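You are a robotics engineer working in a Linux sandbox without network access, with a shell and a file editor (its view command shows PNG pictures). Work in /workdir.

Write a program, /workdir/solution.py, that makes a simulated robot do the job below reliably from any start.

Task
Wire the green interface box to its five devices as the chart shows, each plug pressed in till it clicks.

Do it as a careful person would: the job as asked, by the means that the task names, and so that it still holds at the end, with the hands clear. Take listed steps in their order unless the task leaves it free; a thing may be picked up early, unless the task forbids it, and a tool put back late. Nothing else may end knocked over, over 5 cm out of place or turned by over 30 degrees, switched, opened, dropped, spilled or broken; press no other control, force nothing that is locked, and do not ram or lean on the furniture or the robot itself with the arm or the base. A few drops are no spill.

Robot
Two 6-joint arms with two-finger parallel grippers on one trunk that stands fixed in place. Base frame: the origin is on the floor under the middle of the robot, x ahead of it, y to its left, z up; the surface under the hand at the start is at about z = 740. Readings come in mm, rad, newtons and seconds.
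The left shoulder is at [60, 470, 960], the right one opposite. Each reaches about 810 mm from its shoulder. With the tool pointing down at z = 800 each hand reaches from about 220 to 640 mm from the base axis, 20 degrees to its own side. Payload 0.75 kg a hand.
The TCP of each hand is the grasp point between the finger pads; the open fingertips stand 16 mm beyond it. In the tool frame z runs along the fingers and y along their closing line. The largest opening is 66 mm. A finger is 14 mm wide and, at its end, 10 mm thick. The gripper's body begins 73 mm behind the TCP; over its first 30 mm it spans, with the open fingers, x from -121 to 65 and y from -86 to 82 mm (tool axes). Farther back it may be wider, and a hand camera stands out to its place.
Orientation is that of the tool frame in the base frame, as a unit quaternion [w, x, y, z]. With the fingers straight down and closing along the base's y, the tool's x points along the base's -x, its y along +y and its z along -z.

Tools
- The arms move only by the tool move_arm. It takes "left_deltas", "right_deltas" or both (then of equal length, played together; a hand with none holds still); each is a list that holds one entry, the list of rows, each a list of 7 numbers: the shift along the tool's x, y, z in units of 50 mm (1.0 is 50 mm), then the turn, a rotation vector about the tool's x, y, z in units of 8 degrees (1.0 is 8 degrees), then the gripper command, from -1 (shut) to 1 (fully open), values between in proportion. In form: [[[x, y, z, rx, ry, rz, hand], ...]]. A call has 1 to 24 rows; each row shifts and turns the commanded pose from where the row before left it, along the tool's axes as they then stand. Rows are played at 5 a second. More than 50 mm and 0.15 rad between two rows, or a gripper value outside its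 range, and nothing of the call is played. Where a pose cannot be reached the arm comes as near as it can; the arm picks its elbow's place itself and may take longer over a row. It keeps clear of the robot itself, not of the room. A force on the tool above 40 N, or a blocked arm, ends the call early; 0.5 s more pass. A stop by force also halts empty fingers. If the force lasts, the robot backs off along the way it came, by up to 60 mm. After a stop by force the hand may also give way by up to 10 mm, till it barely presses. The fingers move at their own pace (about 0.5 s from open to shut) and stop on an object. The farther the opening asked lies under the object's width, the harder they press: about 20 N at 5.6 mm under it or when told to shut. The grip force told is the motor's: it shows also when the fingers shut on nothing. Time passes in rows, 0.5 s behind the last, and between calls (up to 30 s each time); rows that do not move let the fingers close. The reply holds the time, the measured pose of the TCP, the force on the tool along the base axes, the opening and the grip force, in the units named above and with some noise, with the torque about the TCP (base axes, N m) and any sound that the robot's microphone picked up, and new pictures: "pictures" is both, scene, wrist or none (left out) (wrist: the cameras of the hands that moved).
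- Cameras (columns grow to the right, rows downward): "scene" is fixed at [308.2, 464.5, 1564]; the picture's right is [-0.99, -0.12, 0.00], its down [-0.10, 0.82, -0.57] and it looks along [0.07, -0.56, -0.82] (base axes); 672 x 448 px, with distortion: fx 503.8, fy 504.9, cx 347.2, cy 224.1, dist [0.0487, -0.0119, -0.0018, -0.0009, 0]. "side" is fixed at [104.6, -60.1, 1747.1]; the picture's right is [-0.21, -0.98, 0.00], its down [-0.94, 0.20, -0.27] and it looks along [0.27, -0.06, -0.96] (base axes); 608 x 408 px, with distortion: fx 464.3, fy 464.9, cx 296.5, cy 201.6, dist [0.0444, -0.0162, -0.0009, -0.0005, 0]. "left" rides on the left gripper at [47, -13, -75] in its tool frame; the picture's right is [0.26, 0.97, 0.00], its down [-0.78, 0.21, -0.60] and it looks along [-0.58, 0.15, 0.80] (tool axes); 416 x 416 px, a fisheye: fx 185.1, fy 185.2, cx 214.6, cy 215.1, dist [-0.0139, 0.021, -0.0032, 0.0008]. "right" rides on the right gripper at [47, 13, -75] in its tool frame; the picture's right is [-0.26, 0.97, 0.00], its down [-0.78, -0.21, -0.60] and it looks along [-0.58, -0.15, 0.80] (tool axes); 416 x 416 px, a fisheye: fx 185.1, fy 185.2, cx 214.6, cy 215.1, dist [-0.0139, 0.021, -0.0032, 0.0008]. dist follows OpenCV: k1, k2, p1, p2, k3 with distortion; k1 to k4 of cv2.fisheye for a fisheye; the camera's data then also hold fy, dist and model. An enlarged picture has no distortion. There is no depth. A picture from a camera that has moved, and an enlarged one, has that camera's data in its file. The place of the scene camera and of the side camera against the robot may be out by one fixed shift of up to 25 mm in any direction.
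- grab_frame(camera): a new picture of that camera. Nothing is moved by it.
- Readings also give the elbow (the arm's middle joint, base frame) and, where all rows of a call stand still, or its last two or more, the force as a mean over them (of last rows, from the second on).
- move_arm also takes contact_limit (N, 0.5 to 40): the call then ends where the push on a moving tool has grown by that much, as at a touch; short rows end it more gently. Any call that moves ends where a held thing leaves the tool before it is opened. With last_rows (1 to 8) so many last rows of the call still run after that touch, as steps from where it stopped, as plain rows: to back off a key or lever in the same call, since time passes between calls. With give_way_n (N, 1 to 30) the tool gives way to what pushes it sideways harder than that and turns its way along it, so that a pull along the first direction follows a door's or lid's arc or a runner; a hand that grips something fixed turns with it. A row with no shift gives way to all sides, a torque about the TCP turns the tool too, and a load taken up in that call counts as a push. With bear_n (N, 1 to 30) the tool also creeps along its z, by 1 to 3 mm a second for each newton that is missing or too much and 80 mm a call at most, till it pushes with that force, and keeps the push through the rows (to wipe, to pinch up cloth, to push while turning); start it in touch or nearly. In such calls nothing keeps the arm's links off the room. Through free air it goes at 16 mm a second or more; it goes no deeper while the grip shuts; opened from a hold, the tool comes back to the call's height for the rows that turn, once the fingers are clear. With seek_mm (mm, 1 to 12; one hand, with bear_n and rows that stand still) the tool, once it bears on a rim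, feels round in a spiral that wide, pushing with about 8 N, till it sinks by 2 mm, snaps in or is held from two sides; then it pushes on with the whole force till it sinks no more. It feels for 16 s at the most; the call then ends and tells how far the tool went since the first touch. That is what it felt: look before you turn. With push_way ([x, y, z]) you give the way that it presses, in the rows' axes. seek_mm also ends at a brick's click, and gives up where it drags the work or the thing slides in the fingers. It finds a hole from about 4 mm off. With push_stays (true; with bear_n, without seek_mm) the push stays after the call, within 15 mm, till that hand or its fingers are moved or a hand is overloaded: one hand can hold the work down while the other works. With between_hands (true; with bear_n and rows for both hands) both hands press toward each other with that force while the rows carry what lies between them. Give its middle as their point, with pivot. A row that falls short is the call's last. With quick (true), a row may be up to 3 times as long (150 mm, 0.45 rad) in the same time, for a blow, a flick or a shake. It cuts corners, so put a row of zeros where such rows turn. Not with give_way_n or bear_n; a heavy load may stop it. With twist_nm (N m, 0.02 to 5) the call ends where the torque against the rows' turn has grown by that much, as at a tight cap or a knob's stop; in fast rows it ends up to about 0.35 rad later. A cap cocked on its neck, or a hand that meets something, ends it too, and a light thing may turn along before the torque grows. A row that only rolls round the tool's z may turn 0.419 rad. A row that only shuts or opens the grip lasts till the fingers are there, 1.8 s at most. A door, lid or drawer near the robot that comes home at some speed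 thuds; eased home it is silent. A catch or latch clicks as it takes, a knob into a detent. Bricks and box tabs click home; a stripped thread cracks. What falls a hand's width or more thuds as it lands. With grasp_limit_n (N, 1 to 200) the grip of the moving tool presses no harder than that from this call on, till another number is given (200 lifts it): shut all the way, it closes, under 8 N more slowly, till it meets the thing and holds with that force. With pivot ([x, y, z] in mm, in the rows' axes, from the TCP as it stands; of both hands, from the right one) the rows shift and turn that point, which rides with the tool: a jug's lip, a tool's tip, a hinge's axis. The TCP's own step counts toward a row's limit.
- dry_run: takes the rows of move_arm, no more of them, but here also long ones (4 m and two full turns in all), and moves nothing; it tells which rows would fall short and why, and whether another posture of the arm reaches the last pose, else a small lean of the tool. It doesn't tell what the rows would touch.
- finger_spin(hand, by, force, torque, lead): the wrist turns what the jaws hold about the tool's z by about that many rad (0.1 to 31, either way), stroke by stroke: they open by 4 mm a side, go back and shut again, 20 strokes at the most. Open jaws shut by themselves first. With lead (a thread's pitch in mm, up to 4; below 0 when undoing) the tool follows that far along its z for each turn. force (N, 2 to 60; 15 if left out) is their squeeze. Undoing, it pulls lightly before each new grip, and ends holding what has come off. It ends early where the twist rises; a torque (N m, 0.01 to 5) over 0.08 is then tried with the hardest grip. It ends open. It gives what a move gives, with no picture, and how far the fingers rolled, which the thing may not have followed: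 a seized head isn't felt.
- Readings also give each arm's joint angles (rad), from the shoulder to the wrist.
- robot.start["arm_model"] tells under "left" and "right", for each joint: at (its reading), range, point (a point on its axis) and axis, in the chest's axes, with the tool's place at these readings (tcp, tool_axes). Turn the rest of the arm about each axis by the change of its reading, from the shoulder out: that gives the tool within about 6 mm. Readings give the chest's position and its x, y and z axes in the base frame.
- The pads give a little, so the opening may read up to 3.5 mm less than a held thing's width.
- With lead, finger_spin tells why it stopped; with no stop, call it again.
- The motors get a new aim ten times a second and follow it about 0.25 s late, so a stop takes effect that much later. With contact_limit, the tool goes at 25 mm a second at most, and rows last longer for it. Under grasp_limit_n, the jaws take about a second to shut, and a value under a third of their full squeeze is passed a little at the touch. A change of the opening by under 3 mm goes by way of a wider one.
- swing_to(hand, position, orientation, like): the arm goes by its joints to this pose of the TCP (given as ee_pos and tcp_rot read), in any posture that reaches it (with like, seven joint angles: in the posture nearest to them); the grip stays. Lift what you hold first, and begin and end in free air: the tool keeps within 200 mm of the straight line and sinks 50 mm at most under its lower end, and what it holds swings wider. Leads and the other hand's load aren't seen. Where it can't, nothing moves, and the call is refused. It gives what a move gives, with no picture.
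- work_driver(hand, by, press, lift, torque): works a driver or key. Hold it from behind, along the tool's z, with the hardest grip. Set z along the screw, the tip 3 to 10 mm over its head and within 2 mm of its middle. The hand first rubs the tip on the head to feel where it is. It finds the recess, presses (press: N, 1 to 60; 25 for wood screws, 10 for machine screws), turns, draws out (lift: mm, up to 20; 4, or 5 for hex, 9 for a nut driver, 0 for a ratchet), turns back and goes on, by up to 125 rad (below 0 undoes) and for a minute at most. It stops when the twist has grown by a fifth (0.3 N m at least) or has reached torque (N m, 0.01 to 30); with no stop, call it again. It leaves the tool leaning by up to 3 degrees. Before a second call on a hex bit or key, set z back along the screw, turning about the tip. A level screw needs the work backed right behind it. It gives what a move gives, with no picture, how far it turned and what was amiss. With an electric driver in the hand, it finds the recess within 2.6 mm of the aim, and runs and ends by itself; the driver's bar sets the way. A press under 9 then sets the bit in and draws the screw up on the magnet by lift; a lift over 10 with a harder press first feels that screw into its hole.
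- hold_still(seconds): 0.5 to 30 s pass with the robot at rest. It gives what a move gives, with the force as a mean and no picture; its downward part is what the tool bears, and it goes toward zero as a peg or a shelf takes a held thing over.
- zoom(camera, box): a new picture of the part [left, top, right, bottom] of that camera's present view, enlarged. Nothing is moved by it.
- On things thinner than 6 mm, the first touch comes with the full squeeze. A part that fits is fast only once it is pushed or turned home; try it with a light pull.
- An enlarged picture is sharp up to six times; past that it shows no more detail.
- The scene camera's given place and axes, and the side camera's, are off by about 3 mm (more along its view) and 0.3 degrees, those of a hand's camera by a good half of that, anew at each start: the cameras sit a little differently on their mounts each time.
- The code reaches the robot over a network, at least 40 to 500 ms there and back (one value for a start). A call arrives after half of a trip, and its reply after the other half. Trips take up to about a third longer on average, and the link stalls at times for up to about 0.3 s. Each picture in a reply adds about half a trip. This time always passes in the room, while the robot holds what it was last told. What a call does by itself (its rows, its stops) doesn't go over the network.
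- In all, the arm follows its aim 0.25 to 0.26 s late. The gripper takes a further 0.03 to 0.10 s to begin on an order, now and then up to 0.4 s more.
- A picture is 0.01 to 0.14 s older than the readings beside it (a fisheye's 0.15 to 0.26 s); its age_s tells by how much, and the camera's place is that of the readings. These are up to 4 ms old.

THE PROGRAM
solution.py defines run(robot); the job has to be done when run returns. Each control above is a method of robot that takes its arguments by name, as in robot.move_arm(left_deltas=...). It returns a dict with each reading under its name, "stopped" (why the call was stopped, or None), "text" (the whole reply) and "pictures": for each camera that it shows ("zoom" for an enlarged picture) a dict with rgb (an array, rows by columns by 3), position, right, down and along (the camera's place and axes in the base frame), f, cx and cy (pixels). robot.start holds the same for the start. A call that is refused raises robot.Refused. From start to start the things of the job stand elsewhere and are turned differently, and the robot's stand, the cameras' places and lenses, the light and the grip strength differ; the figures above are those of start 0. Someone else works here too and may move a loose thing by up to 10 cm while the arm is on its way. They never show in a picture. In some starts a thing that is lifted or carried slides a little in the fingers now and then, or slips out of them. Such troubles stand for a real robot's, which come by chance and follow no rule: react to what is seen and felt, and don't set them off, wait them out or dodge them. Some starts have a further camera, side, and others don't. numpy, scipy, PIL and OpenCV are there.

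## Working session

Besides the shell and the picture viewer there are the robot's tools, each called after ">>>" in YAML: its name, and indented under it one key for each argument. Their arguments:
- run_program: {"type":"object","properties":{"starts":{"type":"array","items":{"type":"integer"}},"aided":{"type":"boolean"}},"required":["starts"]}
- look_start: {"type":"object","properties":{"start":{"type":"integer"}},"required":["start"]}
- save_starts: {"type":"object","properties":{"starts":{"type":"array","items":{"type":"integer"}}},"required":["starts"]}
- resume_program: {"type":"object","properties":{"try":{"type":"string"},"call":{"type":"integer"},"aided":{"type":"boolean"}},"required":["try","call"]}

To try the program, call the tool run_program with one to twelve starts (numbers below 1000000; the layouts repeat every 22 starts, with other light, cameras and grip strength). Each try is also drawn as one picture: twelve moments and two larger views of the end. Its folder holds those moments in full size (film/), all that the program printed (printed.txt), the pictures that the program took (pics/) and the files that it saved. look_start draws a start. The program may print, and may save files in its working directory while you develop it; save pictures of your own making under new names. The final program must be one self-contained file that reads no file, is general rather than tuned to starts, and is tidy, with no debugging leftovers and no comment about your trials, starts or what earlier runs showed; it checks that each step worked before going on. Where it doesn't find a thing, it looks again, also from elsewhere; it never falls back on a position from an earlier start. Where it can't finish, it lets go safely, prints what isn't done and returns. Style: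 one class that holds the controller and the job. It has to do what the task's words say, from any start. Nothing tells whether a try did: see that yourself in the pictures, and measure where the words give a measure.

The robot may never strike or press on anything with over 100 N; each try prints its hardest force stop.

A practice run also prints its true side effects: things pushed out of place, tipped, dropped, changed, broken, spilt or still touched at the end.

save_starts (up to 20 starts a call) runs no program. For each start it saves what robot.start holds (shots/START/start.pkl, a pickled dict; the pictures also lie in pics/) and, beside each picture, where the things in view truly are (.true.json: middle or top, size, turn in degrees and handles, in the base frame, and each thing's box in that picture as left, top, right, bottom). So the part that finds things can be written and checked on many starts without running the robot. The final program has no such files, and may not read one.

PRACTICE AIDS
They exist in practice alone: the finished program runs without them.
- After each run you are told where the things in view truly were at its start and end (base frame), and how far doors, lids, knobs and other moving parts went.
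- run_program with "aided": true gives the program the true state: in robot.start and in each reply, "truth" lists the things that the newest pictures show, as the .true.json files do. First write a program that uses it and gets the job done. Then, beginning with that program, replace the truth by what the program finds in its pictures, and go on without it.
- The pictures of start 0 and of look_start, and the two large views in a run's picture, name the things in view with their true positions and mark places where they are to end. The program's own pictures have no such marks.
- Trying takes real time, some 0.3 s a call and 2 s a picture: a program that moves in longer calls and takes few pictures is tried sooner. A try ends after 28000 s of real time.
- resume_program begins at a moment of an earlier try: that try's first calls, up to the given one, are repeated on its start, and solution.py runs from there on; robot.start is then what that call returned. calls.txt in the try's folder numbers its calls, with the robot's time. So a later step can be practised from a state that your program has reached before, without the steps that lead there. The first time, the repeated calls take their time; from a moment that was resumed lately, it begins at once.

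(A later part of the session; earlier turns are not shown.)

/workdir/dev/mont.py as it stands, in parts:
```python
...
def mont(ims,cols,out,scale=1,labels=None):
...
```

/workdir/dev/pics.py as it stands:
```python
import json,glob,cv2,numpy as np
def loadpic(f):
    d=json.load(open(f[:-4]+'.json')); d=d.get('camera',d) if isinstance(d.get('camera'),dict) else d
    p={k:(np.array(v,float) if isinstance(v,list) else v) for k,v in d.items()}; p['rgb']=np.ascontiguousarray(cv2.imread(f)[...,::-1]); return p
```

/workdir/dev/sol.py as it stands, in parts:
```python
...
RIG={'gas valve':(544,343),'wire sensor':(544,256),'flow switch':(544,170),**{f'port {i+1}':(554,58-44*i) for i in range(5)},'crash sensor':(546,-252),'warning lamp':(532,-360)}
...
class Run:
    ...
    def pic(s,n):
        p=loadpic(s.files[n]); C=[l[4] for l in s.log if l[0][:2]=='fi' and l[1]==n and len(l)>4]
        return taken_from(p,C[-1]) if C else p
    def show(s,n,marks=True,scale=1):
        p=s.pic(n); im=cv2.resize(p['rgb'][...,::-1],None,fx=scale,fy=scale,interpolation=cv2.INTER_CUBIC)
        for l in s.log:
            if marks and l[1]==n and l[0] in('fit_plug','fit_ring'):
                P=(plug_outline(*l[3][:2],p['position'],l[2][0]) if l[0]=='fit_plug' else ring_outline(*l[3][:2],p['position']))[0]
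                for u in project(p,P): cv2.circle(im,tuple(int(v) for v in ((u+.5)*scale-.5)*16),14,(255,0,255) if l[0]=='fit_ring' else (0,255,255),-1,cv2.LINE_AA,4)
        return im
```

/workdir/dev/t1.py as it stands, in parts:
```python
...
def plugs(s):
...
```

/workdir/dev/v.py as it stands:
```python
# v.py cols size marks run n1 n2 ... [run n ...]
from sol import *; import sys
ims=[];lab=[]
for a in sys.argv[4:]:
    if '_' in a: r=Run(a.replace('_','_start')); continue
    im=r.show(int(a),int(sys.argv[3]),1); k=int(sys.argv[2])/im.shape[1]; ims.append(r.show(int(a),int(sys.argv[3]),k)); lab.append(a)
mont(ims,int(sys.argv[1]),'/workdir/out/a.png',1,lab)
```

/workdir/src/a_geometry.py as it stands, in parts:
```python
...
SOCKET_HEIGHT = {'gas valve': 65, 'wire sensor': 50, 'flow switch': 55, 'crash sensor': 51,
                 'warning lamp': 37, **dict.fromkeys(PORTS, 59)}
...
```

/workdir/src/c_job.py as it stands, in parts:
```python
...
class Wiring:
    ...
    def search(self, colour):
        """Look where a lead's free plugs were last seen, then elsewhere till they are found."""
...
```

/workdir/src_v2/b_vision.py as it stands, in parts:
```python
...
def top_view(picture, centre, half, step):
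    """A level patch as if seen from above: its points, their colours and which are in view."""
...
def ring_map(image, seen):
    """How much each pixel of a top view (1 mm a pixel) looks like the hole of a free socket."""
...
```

View /workdir/out/a.png

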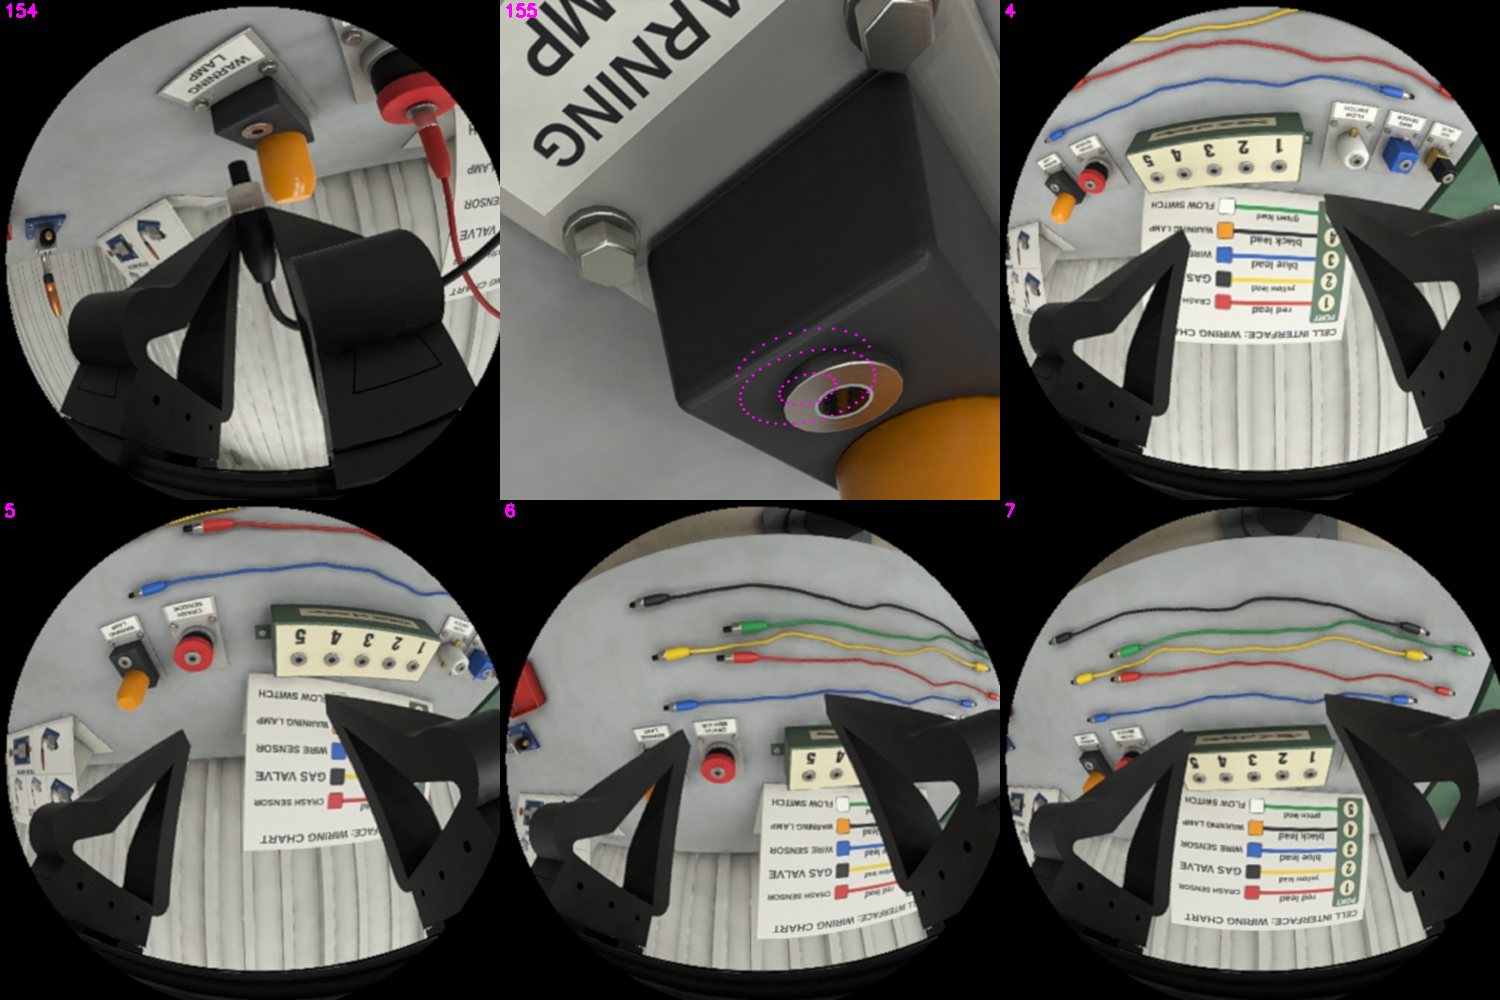

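```bash
cd /workdir/dev; cat > t3.py <<'E'
from sol import *
r=Run('019_start22'); p=r.pic(154); l=[l for l in r.log if l[1]==154 and l[0]=='find_socket_again'][0]
name,row=l[2][:2]; middle=row[name]; print(middle,p['position'])
_,im,seen=top_view(p,middle,(60,60),1.0); rm=ring_map(im,seen); print(rm.max(),np.unravel_index(rm.argmax(),rm.shape),seen.mean())
z=r.pic(155); _,im2,seen2=top_view(z,middle,(60,60),1.0); rm2=ring_map(im2,seen2); print(rm2.max(),np.unravel_index(rm2.argmax(),rm.shape))
mont([cv2.resize(np.clip(a,0,255).astype(np.uint8),None,fx=3,fy=3) for a in (im[...,::-1]*seen[...,None],np.dstack([rm*600]*3),im2[...,::-1]*seen2[...,None],np.dstack([rm2*600]*3))],4,'/workdir/out/a.png',1,list('abcd'))
E
python3 t3.py; grep -h -A1 find_socket_again ../runs/019*/dev.txt | grep fit_ring | awk '{print $4}' | sort | tr '\n' ' '
```

```text
[ 517.7 -468.5  777. ] [ 406.2 -406.2  850.2]
0.71183616 (np.int64(3), np.int64(117)) 0.9918055555555556
0.5053704 (np.int64(95), np.int64(50))
q0.10 q0.18 q0.21 q0.21 q0.21 q0.21 q0.22 q0.22 q0.24 q0.24 q0.28 q0.35 q0.43 q0.44 q0.51 q0.53 q0.56 q0.57 q0.57 q0.58 q0.60 q0.60 q0.60 q0.61 q0.61 q0.62 q0.62 q0.62 q0.63 q0.63 q0.64 q0.64 q0.65 q0.65 q0.65 q0.65 q0.65 q0.65 q0.65 q0.66 q0.67 q0.67 q0.67 q0.68 q0.69 q0.69 q0.70 q0.74 q0.74 q0.75 q0.75 q0.75 q0.75 q0.76 q0.76 q0.76 q0.77 q0.77 q0.77 q0.78 q0.78 q0.78 q0.78 q0.79 q0.79 q0.79 
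```

View /workdir/out/a.png

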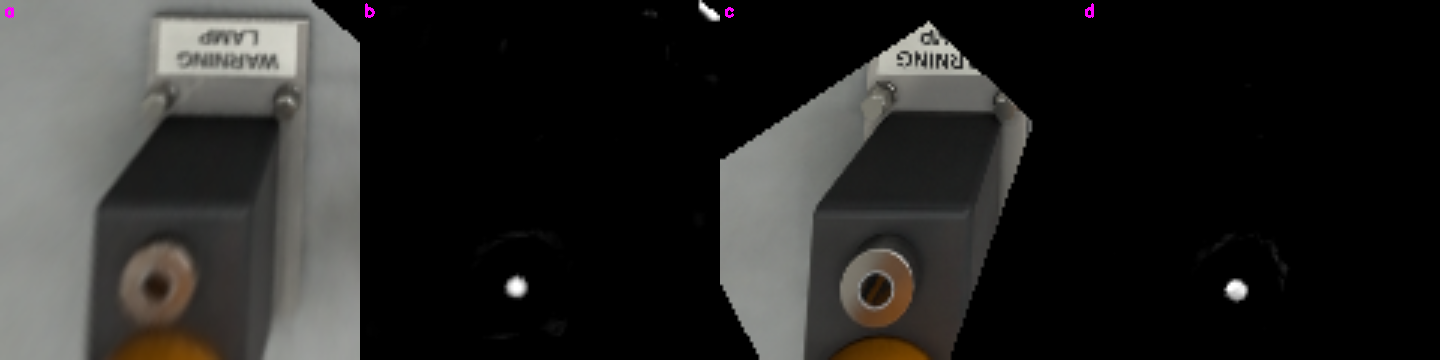

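```bash
cd /workdir; cat > dev/show.sh <<'E'
#!/bin/bash
# show.sh run a b [width] [exclude]
awk -v a=$2 -v b=$3 '$1>=a && $1<=b' /workdir/runs/${1/_/_start}/dev.txt | grep -v -E "${5:-xxxx}" | sed 's/  */ /g; s/the readings are from.*//' | cut -c1-${4:-130}
E
chmod +x dev/show.sh; dev/show.sh 019_27 127 139; echo; dev/show.sh 019_27 322 332 200; echo;  dev/show.sh 019_27 278 288; echo;  dev/show.sh 019_27 472 482; echo; dev/show.sh 019_27 436 441
```

```text
127 find_plugs #44 yel87(362,-510,-83) yel16(366,-421,75)
127 PICK left yellow [302.8 60.3] 98 cost 2.0 [ 1.2 1. 0.7 -0.3 1.7 -0.5]
128 swin r p [ 318.6 -439.7 989.7] F [-2, 2, -4] w 27.5
129 swin l p [282.3 -8.5 849. ] F [-6, 17, 0] w 27.7
130 find_plugs #45 yel95(300,61,98)
131 fit_plug #46 q0.88 at [300.6 60.5 746.4] d[ 1. -0.9 -0.9] turn 2.2 pitch -2
132 move l p [293.6 7.9 805. ] F [5, -18, -3] w 34.5
132 miss [ 2. 1.6 -3.1]
132 STYLE t21l-8s-17
133 fit_plug #47 q0.90 at [300.7 60.3 746.1] d[ 0.1 -0.3 -0.3] turn 0.2 pitch -2
134 move l p [298.3 16.5 775.5] F [2, -6, 1] w 34.5
134 miss [-0.3 -1. -0. ]
135 fit_plug #48 q0.91 at [300.5 59.7 746. ] d[-0.1 -0.6 -0.2] turn 0.1 pitch -2
136 move l p [300.9 18. 771.8] F [0, 0, 4] w 34.5
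136 miss [ 0.7 -1.9 4.7]
137 move l p [301.8 21.5 764. ] F [-1, -1, 7] w 34.5
137 miss [ 0.5 -0.3 2.4]
138 move l p [301.8 21.4 763.8] F [-4, 4, 16] w 34.8
138 miss [-0.7 -2.5 8.3]
138 SETBACK something bars the way to the yellow plug
139 move l p [301.7 21.7 764.3] F [-2, 3, -3] w 34.4

322 swin l p [259.9 12.2 844.4] F [-8, 15, 1] w 27.9
323 find_plugs #105 gre76(206,64,90)
324 fit_plug #106 q0.81 at [204.9 63.2 745.7] d[-1.4 -1.1 -1.6] turn 3.7 pitch -2
325 move l p [238.1 19.4 802.4] F [8, -14, -4] w 53.8
325 miss [ 2.9 0.5 -2.3]
325 STYLE t27l8s50
326 fit_plug #107 q0.85 at [204.9 62.8 745.8] d[ 0. -0.4 0. ] turn 0.3 pitch -2
327 move l p [219.5 24.4 774.4] F [6, -13, -6] w 53.8
327 miss [-0.4 -0.1 0.6]
328 fit_plug #108 q0.84 at [204.9 63. 745.7] d[-0. 0.2 -0. ] turn 0.2 pitch -2
329 move l p [215. 25.2 767.9] F [-1, 3, 4] w 53.8
329 miss [-0.8 -1.1 2. ]
330 move l p [213.8 26.6 764.8] F [6, -9, 9] w 53.5
330 miss [ 0.6 -0.8 4.3]
331 move l p [213.6 26.6 764.8] F [-1, 6, 22] w 53.6
331 miss [ 3.3 -1.9 10. ]
331 SETBACK something bars the way to the green plug
332 move l p [213.8 26.7 765.1] F [3, -3, 0] w 53.5

278 find_plugs #91 bla72(265,-280,-158) bla37(311,-267,-98) bla22(339,-245,128)
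279 fit_plug #92 q0.80 at [ 265.3 -279.8 744.7] d[ 0. 0.2 -2.6] turn 1.8 pitch -2
280 move r p [ 318.3 -248.3 804.1] F [0, 1, 3] w 34.5
280 miss [-0.2 -0.4 -0. ]
280 STYLE t27l0s17
281 fit_plug #93 q0.84 at [ 265.5 -279.1 744.5] d[ 0.3 0.7 -0.2] turn 0.1 pitch -2
282 move r p [ 307.3 -257.1 773.7] F [1, 1, 3] w 34.5
282 miss [0.7 0.3 1. ]
283 fit_plug #94 q0.85 at [ 265.5 -278.5 743.8] d[-0. 0.7 -0.7] turn 0.4 pitch -1
284 move r p [ 303.6 -258.6 763.8] F [2, 0, 4] w 34.5
284 miss [0.2 0.8 0.1]
285 move r p [ 302.5 -259.7 760. ] F [6, 4, 12] w 34.3
285 miss [1.2 1.4 1.6]
286 move r p [ 302.3 -259.9 759.8] F [4, 4, 23] w 34.5
286 miss [3.2 3.2 7.2]
286 SETBACK something bars the way to the black plug
287 move r p [ 302.2 -259.9 760.1] F [0, -2, 0] w 34.5
288 move r p [ 302.2 -259.7 760.2] F [-1, -1, 0] w 34.5

472 swin r p [ 270.3 -439.2 854.7] F [1, -1, 3] w 27.5
473 find_plugs #148 gre80(239,-510,-83)
474 fit_plug #149 q0.77 at [ 236.5 -509.4 745.7] d[-2.7 0.2 -1.7] turn 4.6 pitch -1
475 swin r p [ 270.9 -437.4 850.1] F [-6, -1, 1] w 27.5
476 move r p [ 258.1 -455.8 804.8] F [1, 2, 4] w 44.6
476 miss [ 1. -0.7 0.7]
476 STYLE t27l-8s-34
477 fit_plug #150 q0.81 at [ 236.7 -508.8 744.5] d[ 0.1 0.5 -1.1] turn 0.0 pitch -1
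478 move r p [ 245.6 -465.5 770.9] F [1, 2, 3] w 44.6
478 miss [ 0.4 0.4 -1.2]
479 fit_plug #151 q0.83 at [ 237.1 -508.7 743.8] d[ 0.5 0.1 -0.7] turn 0.1 pitch -1
480 move r p [ 243.1 -468.8 763.3] F [2, 1, 4] w 44.6
480 miss [ 0.5 -0.1 -0.1]
481 move r p [ 243.6 -469.5 762.2] F [0, 6, 26] w 43.6
481 miss [3. 1.2 4.1]
481 SETBACK something bars the way to the green plug
482 move r p [ 243.3 -469. 762.6] F [-1, 2, -1] w 44.2

436 move r p [303.7 20.3 773.6] F [-4, -8, 4] w 24.5
436 miss [-0.2 -0.3 0.1]
437 fit_plug #139 q0.84 at [296.8 67.2 745.1] d[-0. 0.3 -0.2] turn 0.2 pitch -2
438 move r p [303.8 25.3 765.6] F [-4, -8, 4] w 24.5
438 miss [0.4 0.3 0.4]
439 move r p [303.5 27.8 761. ] F [-5, -7, 5] w 24.5
439 miss [0.6 0.2 1.1]
440 move r p [304.1 28.4 760.7] F [-9, -20, 17] w 25.4
440 miss [ 1.6 -2.2 6.6]
441 move r p [301.9 30.3 761. ] F [-2, -1, 0] w 16.9 stopped in row 1 (right hand): the force on the tool passed its limit at 40 N
441 SETBACK the arm was stopped in row 1 (right hand): the force on the tool passed its limit at 40 N (
```

```bash
cd /workdir/dev; cat > t4.py <<'E'
import re,glob,sys,numpy as np
rows=[]
for d in sorted(sum((glob.glob(f'/workdir/runs/{a}*') for a in sys.argv[1:]),[])):
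    L=open(d+'/dev.txt').read().split('\n')
    for i,l in enumerate(L):
        if ' STYLE ' in l:
            st=l.split()[-1]; ms=[];F=[];res='';z=None
            for m in L[i+1:i+22]:
                if 'fit_plug' in m and len(ms)<2: z=float(re.search(r'at \[(.*?)\]',m)[1].split()[2]); pitch=m.split()[-1]
                if ' miss ' in m: ms.append(float(re.search(r'\[(.*?)\]',m)[1].split()[2]))
                if ' move ' in m: F.append(int(re.search(r'F \[(.*?)\]',m)[1].split(',')[2]))
                if 'PICKED' in m:
                    v=re.search(r'\[(.*?)\] (\S+)',m); h=list(map(float,v[1].split())); res='z0=%.1f'%(h[2]-h[0]*np.tan(np.radians(float(v[2])))); break
                if 'SETBACK' in m: res='FAIL'; break
            rows.append((st,d[-2:],l.split()[0],ms[1:4],F[1:5],res))
from itertools import groupby
for r in sorted(rows):
    if r[0]!='t27l0s0' or r[3][-1]>3 or r[-1]=='FAIL': print(*r)
print([ (r[3][-1],r[-1][3:]) for r in rows if r[0]=='t27l0s0' and r[3][-1]<=3])
E
python3 t4.py 019; python3 v.py 4 400 1 019_27 48 94 151 108 139 45 91 148
```

```text
t-9l0s0 27 927 [-0.2, 1.5, 7.4] [3, 11, 28] FAIL
t-9l8s17 43 774 [] [] FAIL
t0l0s0 27 853 [-0.2, 1.4, 7.5] [4, 8, 26] FAIL
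t0l8s0 27 1016 [1.0, 0.7, 6.5] [3, 4, 27, 6] FAIL
t18l0s-17 27 1034 [-0.3, 4.1, 9.8] [4, 13, 34] FAIL
t18l8s34 43 864 [1.0, 2.5, 8.3] [2, 5, 8, 6] z0=12.7
t21l-8s-17 27 132 [4.7, 2.4, 8.3] [4, 7, 16] FAIL
t21l-8s-17 27 414 [1.3, 2.5, 8.6] [3, 8, 13] FAIL
t21l-8s-34 27 895 [-0.5, 3.6] [4, 26, 6] FAIL
t21l-8s-50 29 343 [1.8, 0.7, 5.0] [3, 4, 10, 10] z0=11.9
t21l-8s0 22 32 [1.9, 0.7, 0.2] [3, 3, 8, 6] z0=8.1
t21l0s-17 36 219 [0.9, 2.8, 1.0] [1, 3, 6, 6] z0=8.7
t21l0s-34 27 153 [4.2, 2.4, 7.7] [2, 6, 15] FAIL
t21l0s0 27 175 [-0.8, -0.1, 5.7] [4, 5, 18, 19] z0=14.6
t21l0s0 27 32 [1.9, 0.6, 4.7] [2, 3, 10, 11] z0=13.0
t21l0s0 27 601 [-0.6, 0.4, 6.4] [3, 4, 14, 10] z0=15.5
t21l0s0 29 33 [1.4, -1.4, 1.0] [3, 3, 6, 6] z0=10.2
t21l0s0 29 356 [-1.1, 0.2, 2.5] [2, 3, 11, 12] z0=11.5
t21l0s0 36 32 [-0.3, -1.0, 4.4] [3, 4, 11, 10] z0=13.1
t21l0s0 36 452 [-0.3, -0.8, 4.2] [2, 3, 15, 13] z0=13.9
t21l0s0 43 73 [1.1, 1.6, 6.9] [3, 5, 13] FAIL
t21l0s17 27 301 [0.6, 1.3, 7.2] [3, 8, 25] FAIL
t27l-8s-17 29 639 [0.4, 1.6, 7.5] [4, 5, 11, 9] z0=12.7
t27l-8s-34 27 476 [-0.1, 4.1] [4, 26] FAIL
t27l-8s0 29 180 [-0.8, 1.6, 7.2] [4, 5, 14, 10] z0=15.5
t27l-8s0 29 535 [-1.0, 0.4, 5.7] [3, 7, 18, 16] z0=13.2
t27l0s-17 22 561 [0.6, -0.4, 1.4] [4, 4, 6, 7] z0=7.8
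t27l0s-34 43 888 [1.2, -1.3, 2.6] [4, 2, 7, 5] z0=10.7
t27l0s-50 27 874 [-1.8, 0.7] [3, 12, 4] FAIL
t27l0s0 22 144 [0.7, -1.3, 3.6] [4, 5, 13, 14] z0=11.7
t27l0s0 27 188 [-1.4, -0.5, 5.0] [4, 4, 16, 15] z0=15.5
t27l0s0 27 434 [0.4, 1.1, 6.6] [4, 5, 17, 0] FAIL
t27l0s0 27 45 [-0.6, 0.6, 5.9] [2, 6, 21, 22] z0=16.0
t27l0s0 27 808 [-0.3, 0.8, 6.5] [4, 8, 19, 20] z0=16.4
t27l0s0 29 127 [0.2, 0.2, 5.9] [3, 3, 15, 15] z0=10.9
t27l0s0 29 322 [0.1, 2.4, 7.6] [6, 9, 16] FAIL
t27l0s0 29 451 [-0.9, -0.0, 3.8] [4, 3, 11, 12] z0=11.6
t27l0s0 29 46 [-0.0, -0.3, 3.1] [4, 2, 12, 14] z0=11.7
t27l0s0 36 137 [-1.3, 1.0, 4.6] [3, 3, 12, 12] z0=13.6
t27l0s0 36 330 [0.4, -0.6, 5.1] [3, 4, 10, 10] z0=13.1
t27l0s0 36 423 [-1.1, -1.3, 4.3] [2, 6, 18, 1] FAIL
t27l0s0 40 218 [-0.6, -1.4, 3.2] [3, 4, 13, 12] z0=8.8
t27l0s0 40 231 [1.5, -0.5, 4.9] [3, 2, 11, 11] z0=9.2
t27l0s0 40 46 [0.0, -1.9, 3.3] [2, 3, 10, 9] z0=9.7
t27l0s0 43 106 [-0.2, 0.2, 5.6] [4, 6, 14, 14] z0=14.5
t27l0s0 43 270 [0.5, -0.4, 4.1] [3, 4, 12, 14] z0=10.8
t27l0s0 43 408 [-0.4, -0.4, 3.1] [3, 2, 10, 12] z0=10.9
t27l0s0 43 45 [-1.7, 1.8, 6.4] [3, 6, 15] FAIL
t27l0s17 27 280 [0.1, 1.6, 7.2] [4, 12, 23] FAIL
t27l0s17 27 495 [-0.1, -0.5, 3.8] [2, 2, 14, 14] z0=10.0
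t27l0s17 36 232 [-0.6, -0.8, 4.7] [3, 4, 10, 8] z0=13.4
t27l8s0 43 181 [-1.0, -1.0, 0.4] [4, 4, 3, 2] z0=10.1
t27l8s0 43 520 [1.3, -0.4, 5.2] [3, 8, 15, 16] z0=12.5
t27l8s17 27 366 [1.4, 3.8, 9.2] [3, 12, 29] FAIL
t27l8s50 27 1055 [1.1, 5.1] [4, 11] FAIL
t27l8s50 27 325 [2.0, 4.3, 10.0] [4, 9, 22] FAIL
t27l8s50 27 345 [-0.1, 4.1, 9.8] [1, 10, 18] FAIL
t27l8s50 27 455 [0.1, 4.4] [3, 10] FAIL
t27l8s50 27 965 [0.1, 5.3] [5, 12] FAIL
t27l8s50 27 985 [-0.0, 5.0] [3, 12] FAIL
t9l0s-17 43 630 [-4.1, -2.4, 0.9] [3, 4, 9, 11] z0=9.4
t9l0s0 27 387 [-0.2, 0.1, 6.3] [3, 9, 26, 28] z0=14.3
t9l0s0 27 944 [0.6, 2.8, 8.6] [3, 11, 32] FAIL
[(0.7, '8.0'), (-0.4, '8.0'), (1.2, '9.7'), (0.6, '8.1'), (-0.8, '7.0'), (0.6, '7.7'), (0.8, '6.2'), (1.6, '7.4'), (0.7, '7.3'), (1.3, '7.4'), (0.5, '6.7'), (0.7, '7.7'), (0.7, '7.2'), (0.3, '8.0'), (1.2, '7.7'), (0.3, '10.8'), (0.9, '10.7'), (0.5, '9.7'), (0.4, '9.5'), (2.1, '9.7'), (0.8, '10.2'), (0.4, '10.1'), (2.7, '9.3'), (-0.9, '5.8'), (2.3, '9.5'), (3.0, '9.5'), (2.0, '8.0'), (2.4, '9.5'), (1.9, '9.6'), (1.2, '9.5'), (2.4, '9.8'), (2.1, '9.8'), (1.7, '10.2'), (2.2, '9.5')]
```

View /workdir/out/a.png

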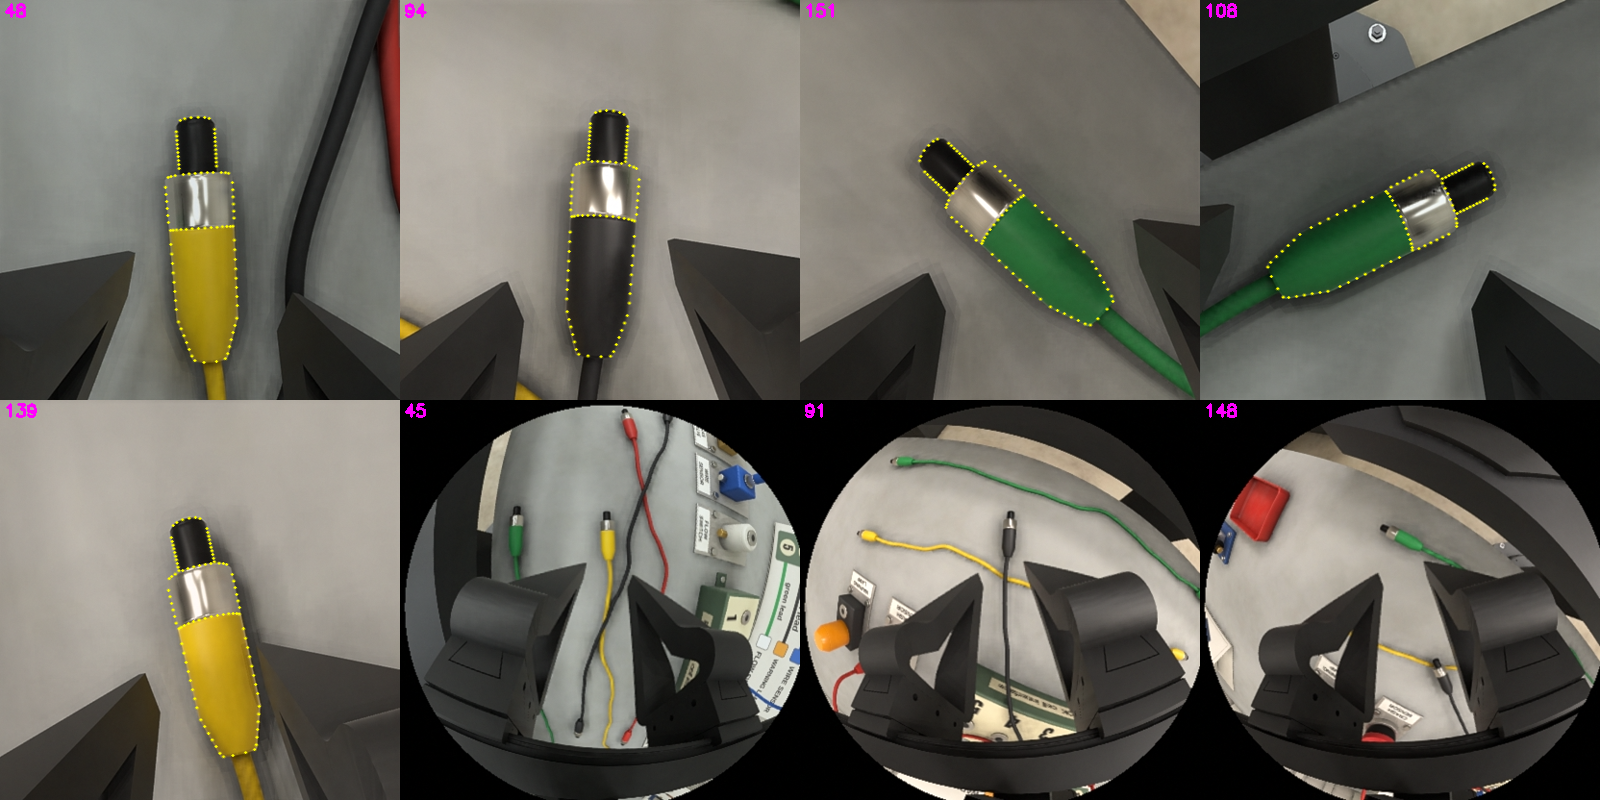

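```bash
cd /workdir/dev; cat > t5.py <<'E'
from t1 import *
import re,sys
for d in sorted(sum((glob.glob(f'/workdir/runs/{a}*') for a in sys.argv[1:]),[])):
    s=int(d.split('start')[1])%22; P,_=plugs(s); L=open(d+'/dev.txt').read().split('\n'); out=[]
    for i,l in enumerate(L):
        if 'ZERO' in l: print(d[-11:],l[3:])
        if ' PICK ' in l and len(out)<4:
            h,c=l.split()[2:4]; a=np.array(re.search(r'\[(.*?)\]',l)[1].split(),float); t=min((p[1] for p in P[c]),key=lambda p:norm(p[:2]-a))
            f=[np.array(re.search(r'at \[(.*?)\]',m)[1].split(),float) for m in L[i:i+14] if 'fit_plug' in m][:3]
            if f: out.append(f'{h[0]} {np.round(a-t[:2]).astype(int)}>{np.round(f[-1]-t).astype(int)}')
        if 'INSERT' in l and len(out)<8:
            f=[np.array(re.search(r'at \[(.*?)\]',m)[1].split(),float) for m in L[i:i+12] if 'fit_ring' in m]; n=l.split(' ',4)[4]
            if f: out.append(f'{l.split()[2][0].upper()} {f[-1].round().astype(int)-[0,0,740+SOCKET_HEIGHT[n]]-[*RIG[n],0]}')
    print('   ',*out)
E
python3 t5.py 019 | sed 's/\[ */[/g; s/  */ /g'
```

```text
019_start22 ZERO [1.6 1.3 -0.9 -2.7 -0.5 4.5] [-0.7 0.6 -1.3 3. 2.5 2.9]
 l [-4 -7]>[-3 -5 -3] r [-5 2]>[-2 6 3] L [-7 -111 -9] R [3 -104 3] L [-11 -106 -9] R [2 -106 4] L [-5 -113 -7] R [1 -105 1]
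019_start27 ZERO [0.3 -0.1 -0.1 -0.9 1.7 1.6] [0.2 -0.2 -0.5 0.1 1.6 1.6]
 l [-1 0]>[-4 -2 -1] r [-2 0]>[1 7 -1] L [-51 -102 3] R [-47 -95 5] R [-48 -99 3] L [-51 -101 4] R [-43 -99 1] R [-49 -95 6]
019_start29 ZERO [-0. 1.3 -2. -1. -0.7 1.9] [-0.2 0.6 -1.1 -2. -1. -2.4]
 l [18 -4]>[9 0 -3] r [13 -7]>[13 0 -2] L [10 -10 -2] R [13 -6 -1] R [13 -11 -3] R [18 -6 -4] L [7 -7 -1] R [8 -8 -3]
019_start36 ZERO [-0.8 0.5 -0.8 -0.9 -0.5 -2.5] [-0.8 -0.2 -0.4 1.8 -2.4 1.2]
 r [12 3]>[13 2 -3] l [10 7]>[5 2 0] R [9 50 -1] L [8 52 -1] L [6 51 -1] R [11 53 0] L [6 50 -1] R [11 53 0]
019_start40 ZERO [-0.5 3.3 -5.5 -2.6 2.5 -3.7] [-2.8 2. -3.9 2.8 2.3 1.8]
 l [30 -5]>[16 1 -4] r [26 -8]>[17 -1 -1] L [28 41 4] R [22 45 2] L [24 43 6] R [19 49 3] L [21 48 4] R [25 46 2]
019_start43 ZERO [-0.5 2.7 -4.1 1.2 0.7 -1.5] [-2.4 1.1 -1.8 2.2 0.7 0.4]
 l [24 -9]>[15 -7 -6] r [12 0]>[8 2 -5] r [11 5]>[8 2 -6] l [22 -9]>[16 -6 -8] L [16 -9 -2] L [10 -6 -7] L [9 -5 -7] R [15 -15 -2]
```

```bash
cd /workdir; wc -l src/*.py; cat build.sh; cat src/a_geometry.py
```

```text
  160 src/a_geometry.py
  378 src/b_vision.py
  741 src/c_job.py
   79 src/z_dev.py
 1358 total
#!/bin/bash
# build.sh final | dev [run call]
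cd /workdir; cat src/a_geometry.py src/b_vision.py src/c_job.py > solution.py
if [ "$1" = dev ]; then
  if [ -n "$2" ]; then echo "RESUME = ('$2', $3)" >> solution.py; else echo "RESUME = None" >> solution.py; fi
  cat src/z_dev.py >> solution.py
fi
python3 -m py_compile solution.py
"""Wire the green interface box to its five devices as the chart shows.

Each plug is taken off the bench with the fingers leaning toward its tip, so that the hand's camera
sees the nose. It is turned upright, led into its socket by sight and pressed till it clicks.
Lengths are in mm and angles in rad; a pose is a 4 x 4 matrix in the base frame.
"""
from contextlib import suppress
from itertools import product
from operator import itemgetter

import cv2
import numpy as np
from numpy.linalg import inv, norm
from scipy.optimize import least_squares
from scipy.spatial.transform import Rotation

BENCH = 740.0
UP = np.array([0.0, 0.0, 1.0])
SIDE = {'left': 1, 'right': -1}
DEG = np.pi / 180
cost_of = itemgetter(0)

# The arms. Joint vectors leave out the readings' third entry, which never moves.
JOINT_LOW = np.array([-3.054, -1.815, 0.035, -3.054, -1.833, -3.054])
JOINT_HIGH = np.array([3.054, 1.222, 3.107, 3.054, 2.199, 3.054])
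STIFFNESS = np.array([140, 230, 200, 45, 130, 20]) * 1e3    # N mm / rad
DEAD_BAND = np.array([10, 26, 15, 8, 4, 12]) * 1e-3         # command lost to friction at a reversal
ZERO_ERROR = np.array([0.8, 0.6, 0.6, 3, 2.5, 3.5]) * DEG   # how far a joint's reading may be out
LEVER = np.array([600, 600, 450, 150, 220, 40])             # rough travel of a held plug per rad
STAND_FRONT = 173.0                                         # the arms keep their hands ahead of this x
HAND_OUTLINE = np.array(                                    # finger roots, rail, camera and housing, tool frame
    [(x, y, z) for x in (-16, 0, 16) for y, z in ((30, -25), (-30, -25), (40, -45), (-40, -45))]
    + [(x, y, -73) for x in (-22, 0, 22) for y in np.linspace(-86, 86, 13)]
    + [(x, y, z) for x, z in ((45, -73), (65, -73), (-60, -80), (-80, -80), (-100, -84), (-121, -88)) for y in (-22, 0, 22)])

# A plug: distances from the tip and radii. A socket: a metal ring round a dark hole.
NOSE_END, COLLAR_END, BODY_END, TAIL_END = 11.2, 22.2, 42.5, 53.0
NOSE_RADIUS, COLLAR_RADIUS, BODY_RADIUS, TAIL_RADIUS = 4.15, 7.5, 7.35, 4.2
GRIP_AT = 33.0
TILTS_TO_PLUG, TILTS_TO_MOVE = (27, 21), (27, 18, 9, 0, -9)     # degrees that the fingers slant toward the tip
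CLICKS = {'snap', 'click'}
USUAL_HOLD = np.array([29.5, 0, 26.0]), np.array([np.cos(27 * DEG), 0, np.sin(27 * DEG)])   # tip and axis, tool frame
RING_RADIUS, HOLE_RADIUS, RING_HEIGHT = 10.9, 4.6, 2.8
PORT_PITCH = 44.0
PORTS = [f'port {number}' for number in range(1, 6)]
SOCKET_HEIGHT = {'gas valve': 65, 'wire sensor': 50, 'flow switch': 55, 'crash sensor': 51,
                 'warning lamp': 37, **dict.fromkeys(PORTS, 59)}

HUE = {'red': (0, 16), 'orange': (33, 12), 'yellow': (50, 15), 'green': (135, 32), 'blue': (218, 32)}
TINT = {'red': (1, -.5, -.5), 'yellow': (.5, .5, -1), 'blue': (-.8, -.2, 1), 'green': (-.7, 1, -.3),
        'black': (-.33, -.33, -.33)}


# ---------------------------------------------------------------- geometry

def unit(v):
    return np.asarray(v, float) / max(norm(v), 1e-9)


def flat(v):
    return np.array([v[0], v[1], 0.0])


def across(v, axis):
    """The part of a vector that is square to an axis."""
    return v - axis * (v @ axis)


def heading(angle):
    return np.array([np.cos(angle), np.sin(angle), 0.0])


def angle_between(a, b):
    return np.arctan2(norm(np.cross(a, b)), np.dot(a, b))


def ramp(value, zero, one):
    return np.clip((value - zero) / (one - zero), 0, 1)


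def rotation(vector):
    return Rotation.from_rotvec(vector).as_matrix()


def rotation_vector(matrix):
    return Rotation.from_matrix(matrix).as_rotvec()


def align(a, b):
    """The smallest rotation that turns direction a into direction b."""
    return rotation(unit(np.cross(a, b)) * angle_between(a, b))


def about_y(angle):
    c, s = np.cos(angle), np.sin(angle)
    return np.array([[c, 0, s], [0, 1, 0], [-s, 0, c]])


def about_z(angle):
    c, s = np.cos(angle), np.sin(angle)
    return np.array([[c, -s, 0], [s, c, 0], [0, 0, 1]])


def pose(turn, position):
    out = np.eye(4)
    out[:3, :3], out[:3, 3] = turn, position
    return out


def shifted(frame, shift):
    return pose(frame[:3, :3], frame[:3, 3] + shift)


def place(frame, points):
    return points @ frame[:3, :3].T + frame[:3, 3]


def facing(yaw, dip):
    """Tool axes with the fingers pointing `dip` below the level heading `yaw`, the camera beneath."""
    return about_z(yaw) @ about_y(np.pi / 2 + dip)


def forward(hand, q):
    sign = -SIDE[hand]
    swivel = about_z(sign * q[0])
    forearm = swivel @ about_y(q[1] + q[2])
    wrist = [60, 470 * SIDE[hand], 960] + swivel @ about_y(q[1]) @ [60, 0, 300] + 300 * forearm[:, 2]
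    tool = forearm @ about_z(sign * q[3]) @ about_y(q[4]) @ about_z(sign * q[5])
    return pose(tool, wrist + 199.7 * tool[:, 2])


def postures(hand, tool):
    """Joint angles for a tool pose, with the wrist bent either way. Too far, the arm is stretched."""
    sign = -SIDE[hand]
    wrist = tool[:3, 3] - 199.7 * tool[:3, 2] - [60, 470 * SIDE[hand], 960]
    upper, crank = np.hypot(60, 300), np.arctan2(60, 300)
    bend = np.arccos(np.clip((wrist @ wrist - upper ** 2 - 300 ** 2) / (600 * upper), -1, 1))
    swivel = np.arctan2(wrist[1], wrist[0])
    lean = np.arctan2(norm(wrist[:2]), wrist[2]) - np.arctan2(300 * np.sin(bend), upper + 300 * np.cos(bend))
    m = (about_z(swivel) @ about_y(lean + bend)).T @ tool[:3, :3]
    return [np.array([sign * swivel, lean - crank, bend + crank, sign * np.arctan2(way * m[1, 2], way * m[0, 2]),
                      way * np.arccos(np.clip(m[2, 2], -1, 1)), sign * np.arctan2(way * m[2, 1], -way * m[2, 0])])
            for way in (1, -1)]


def posture_near(hand, tool, q):
    return min(postures(hand, tool), key=lambda other: abs(other - q).sum())


def yaw_of(tool):
    """The heading of a tool that stands as `facing` gives it."""
    return np.arctan2(-tool[0, 1], tool[1, 1])


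def jacobian(hand, q):
    """Travel of the TCP per rad of each joint, 3 x 6."""
    here = forward(hand, q)[:3, 3]
    return np.array([(forward(hand, q + step)[:3, 3] - here) / 1e-4 for step in np.eye(6) * 1e-4]).T
```

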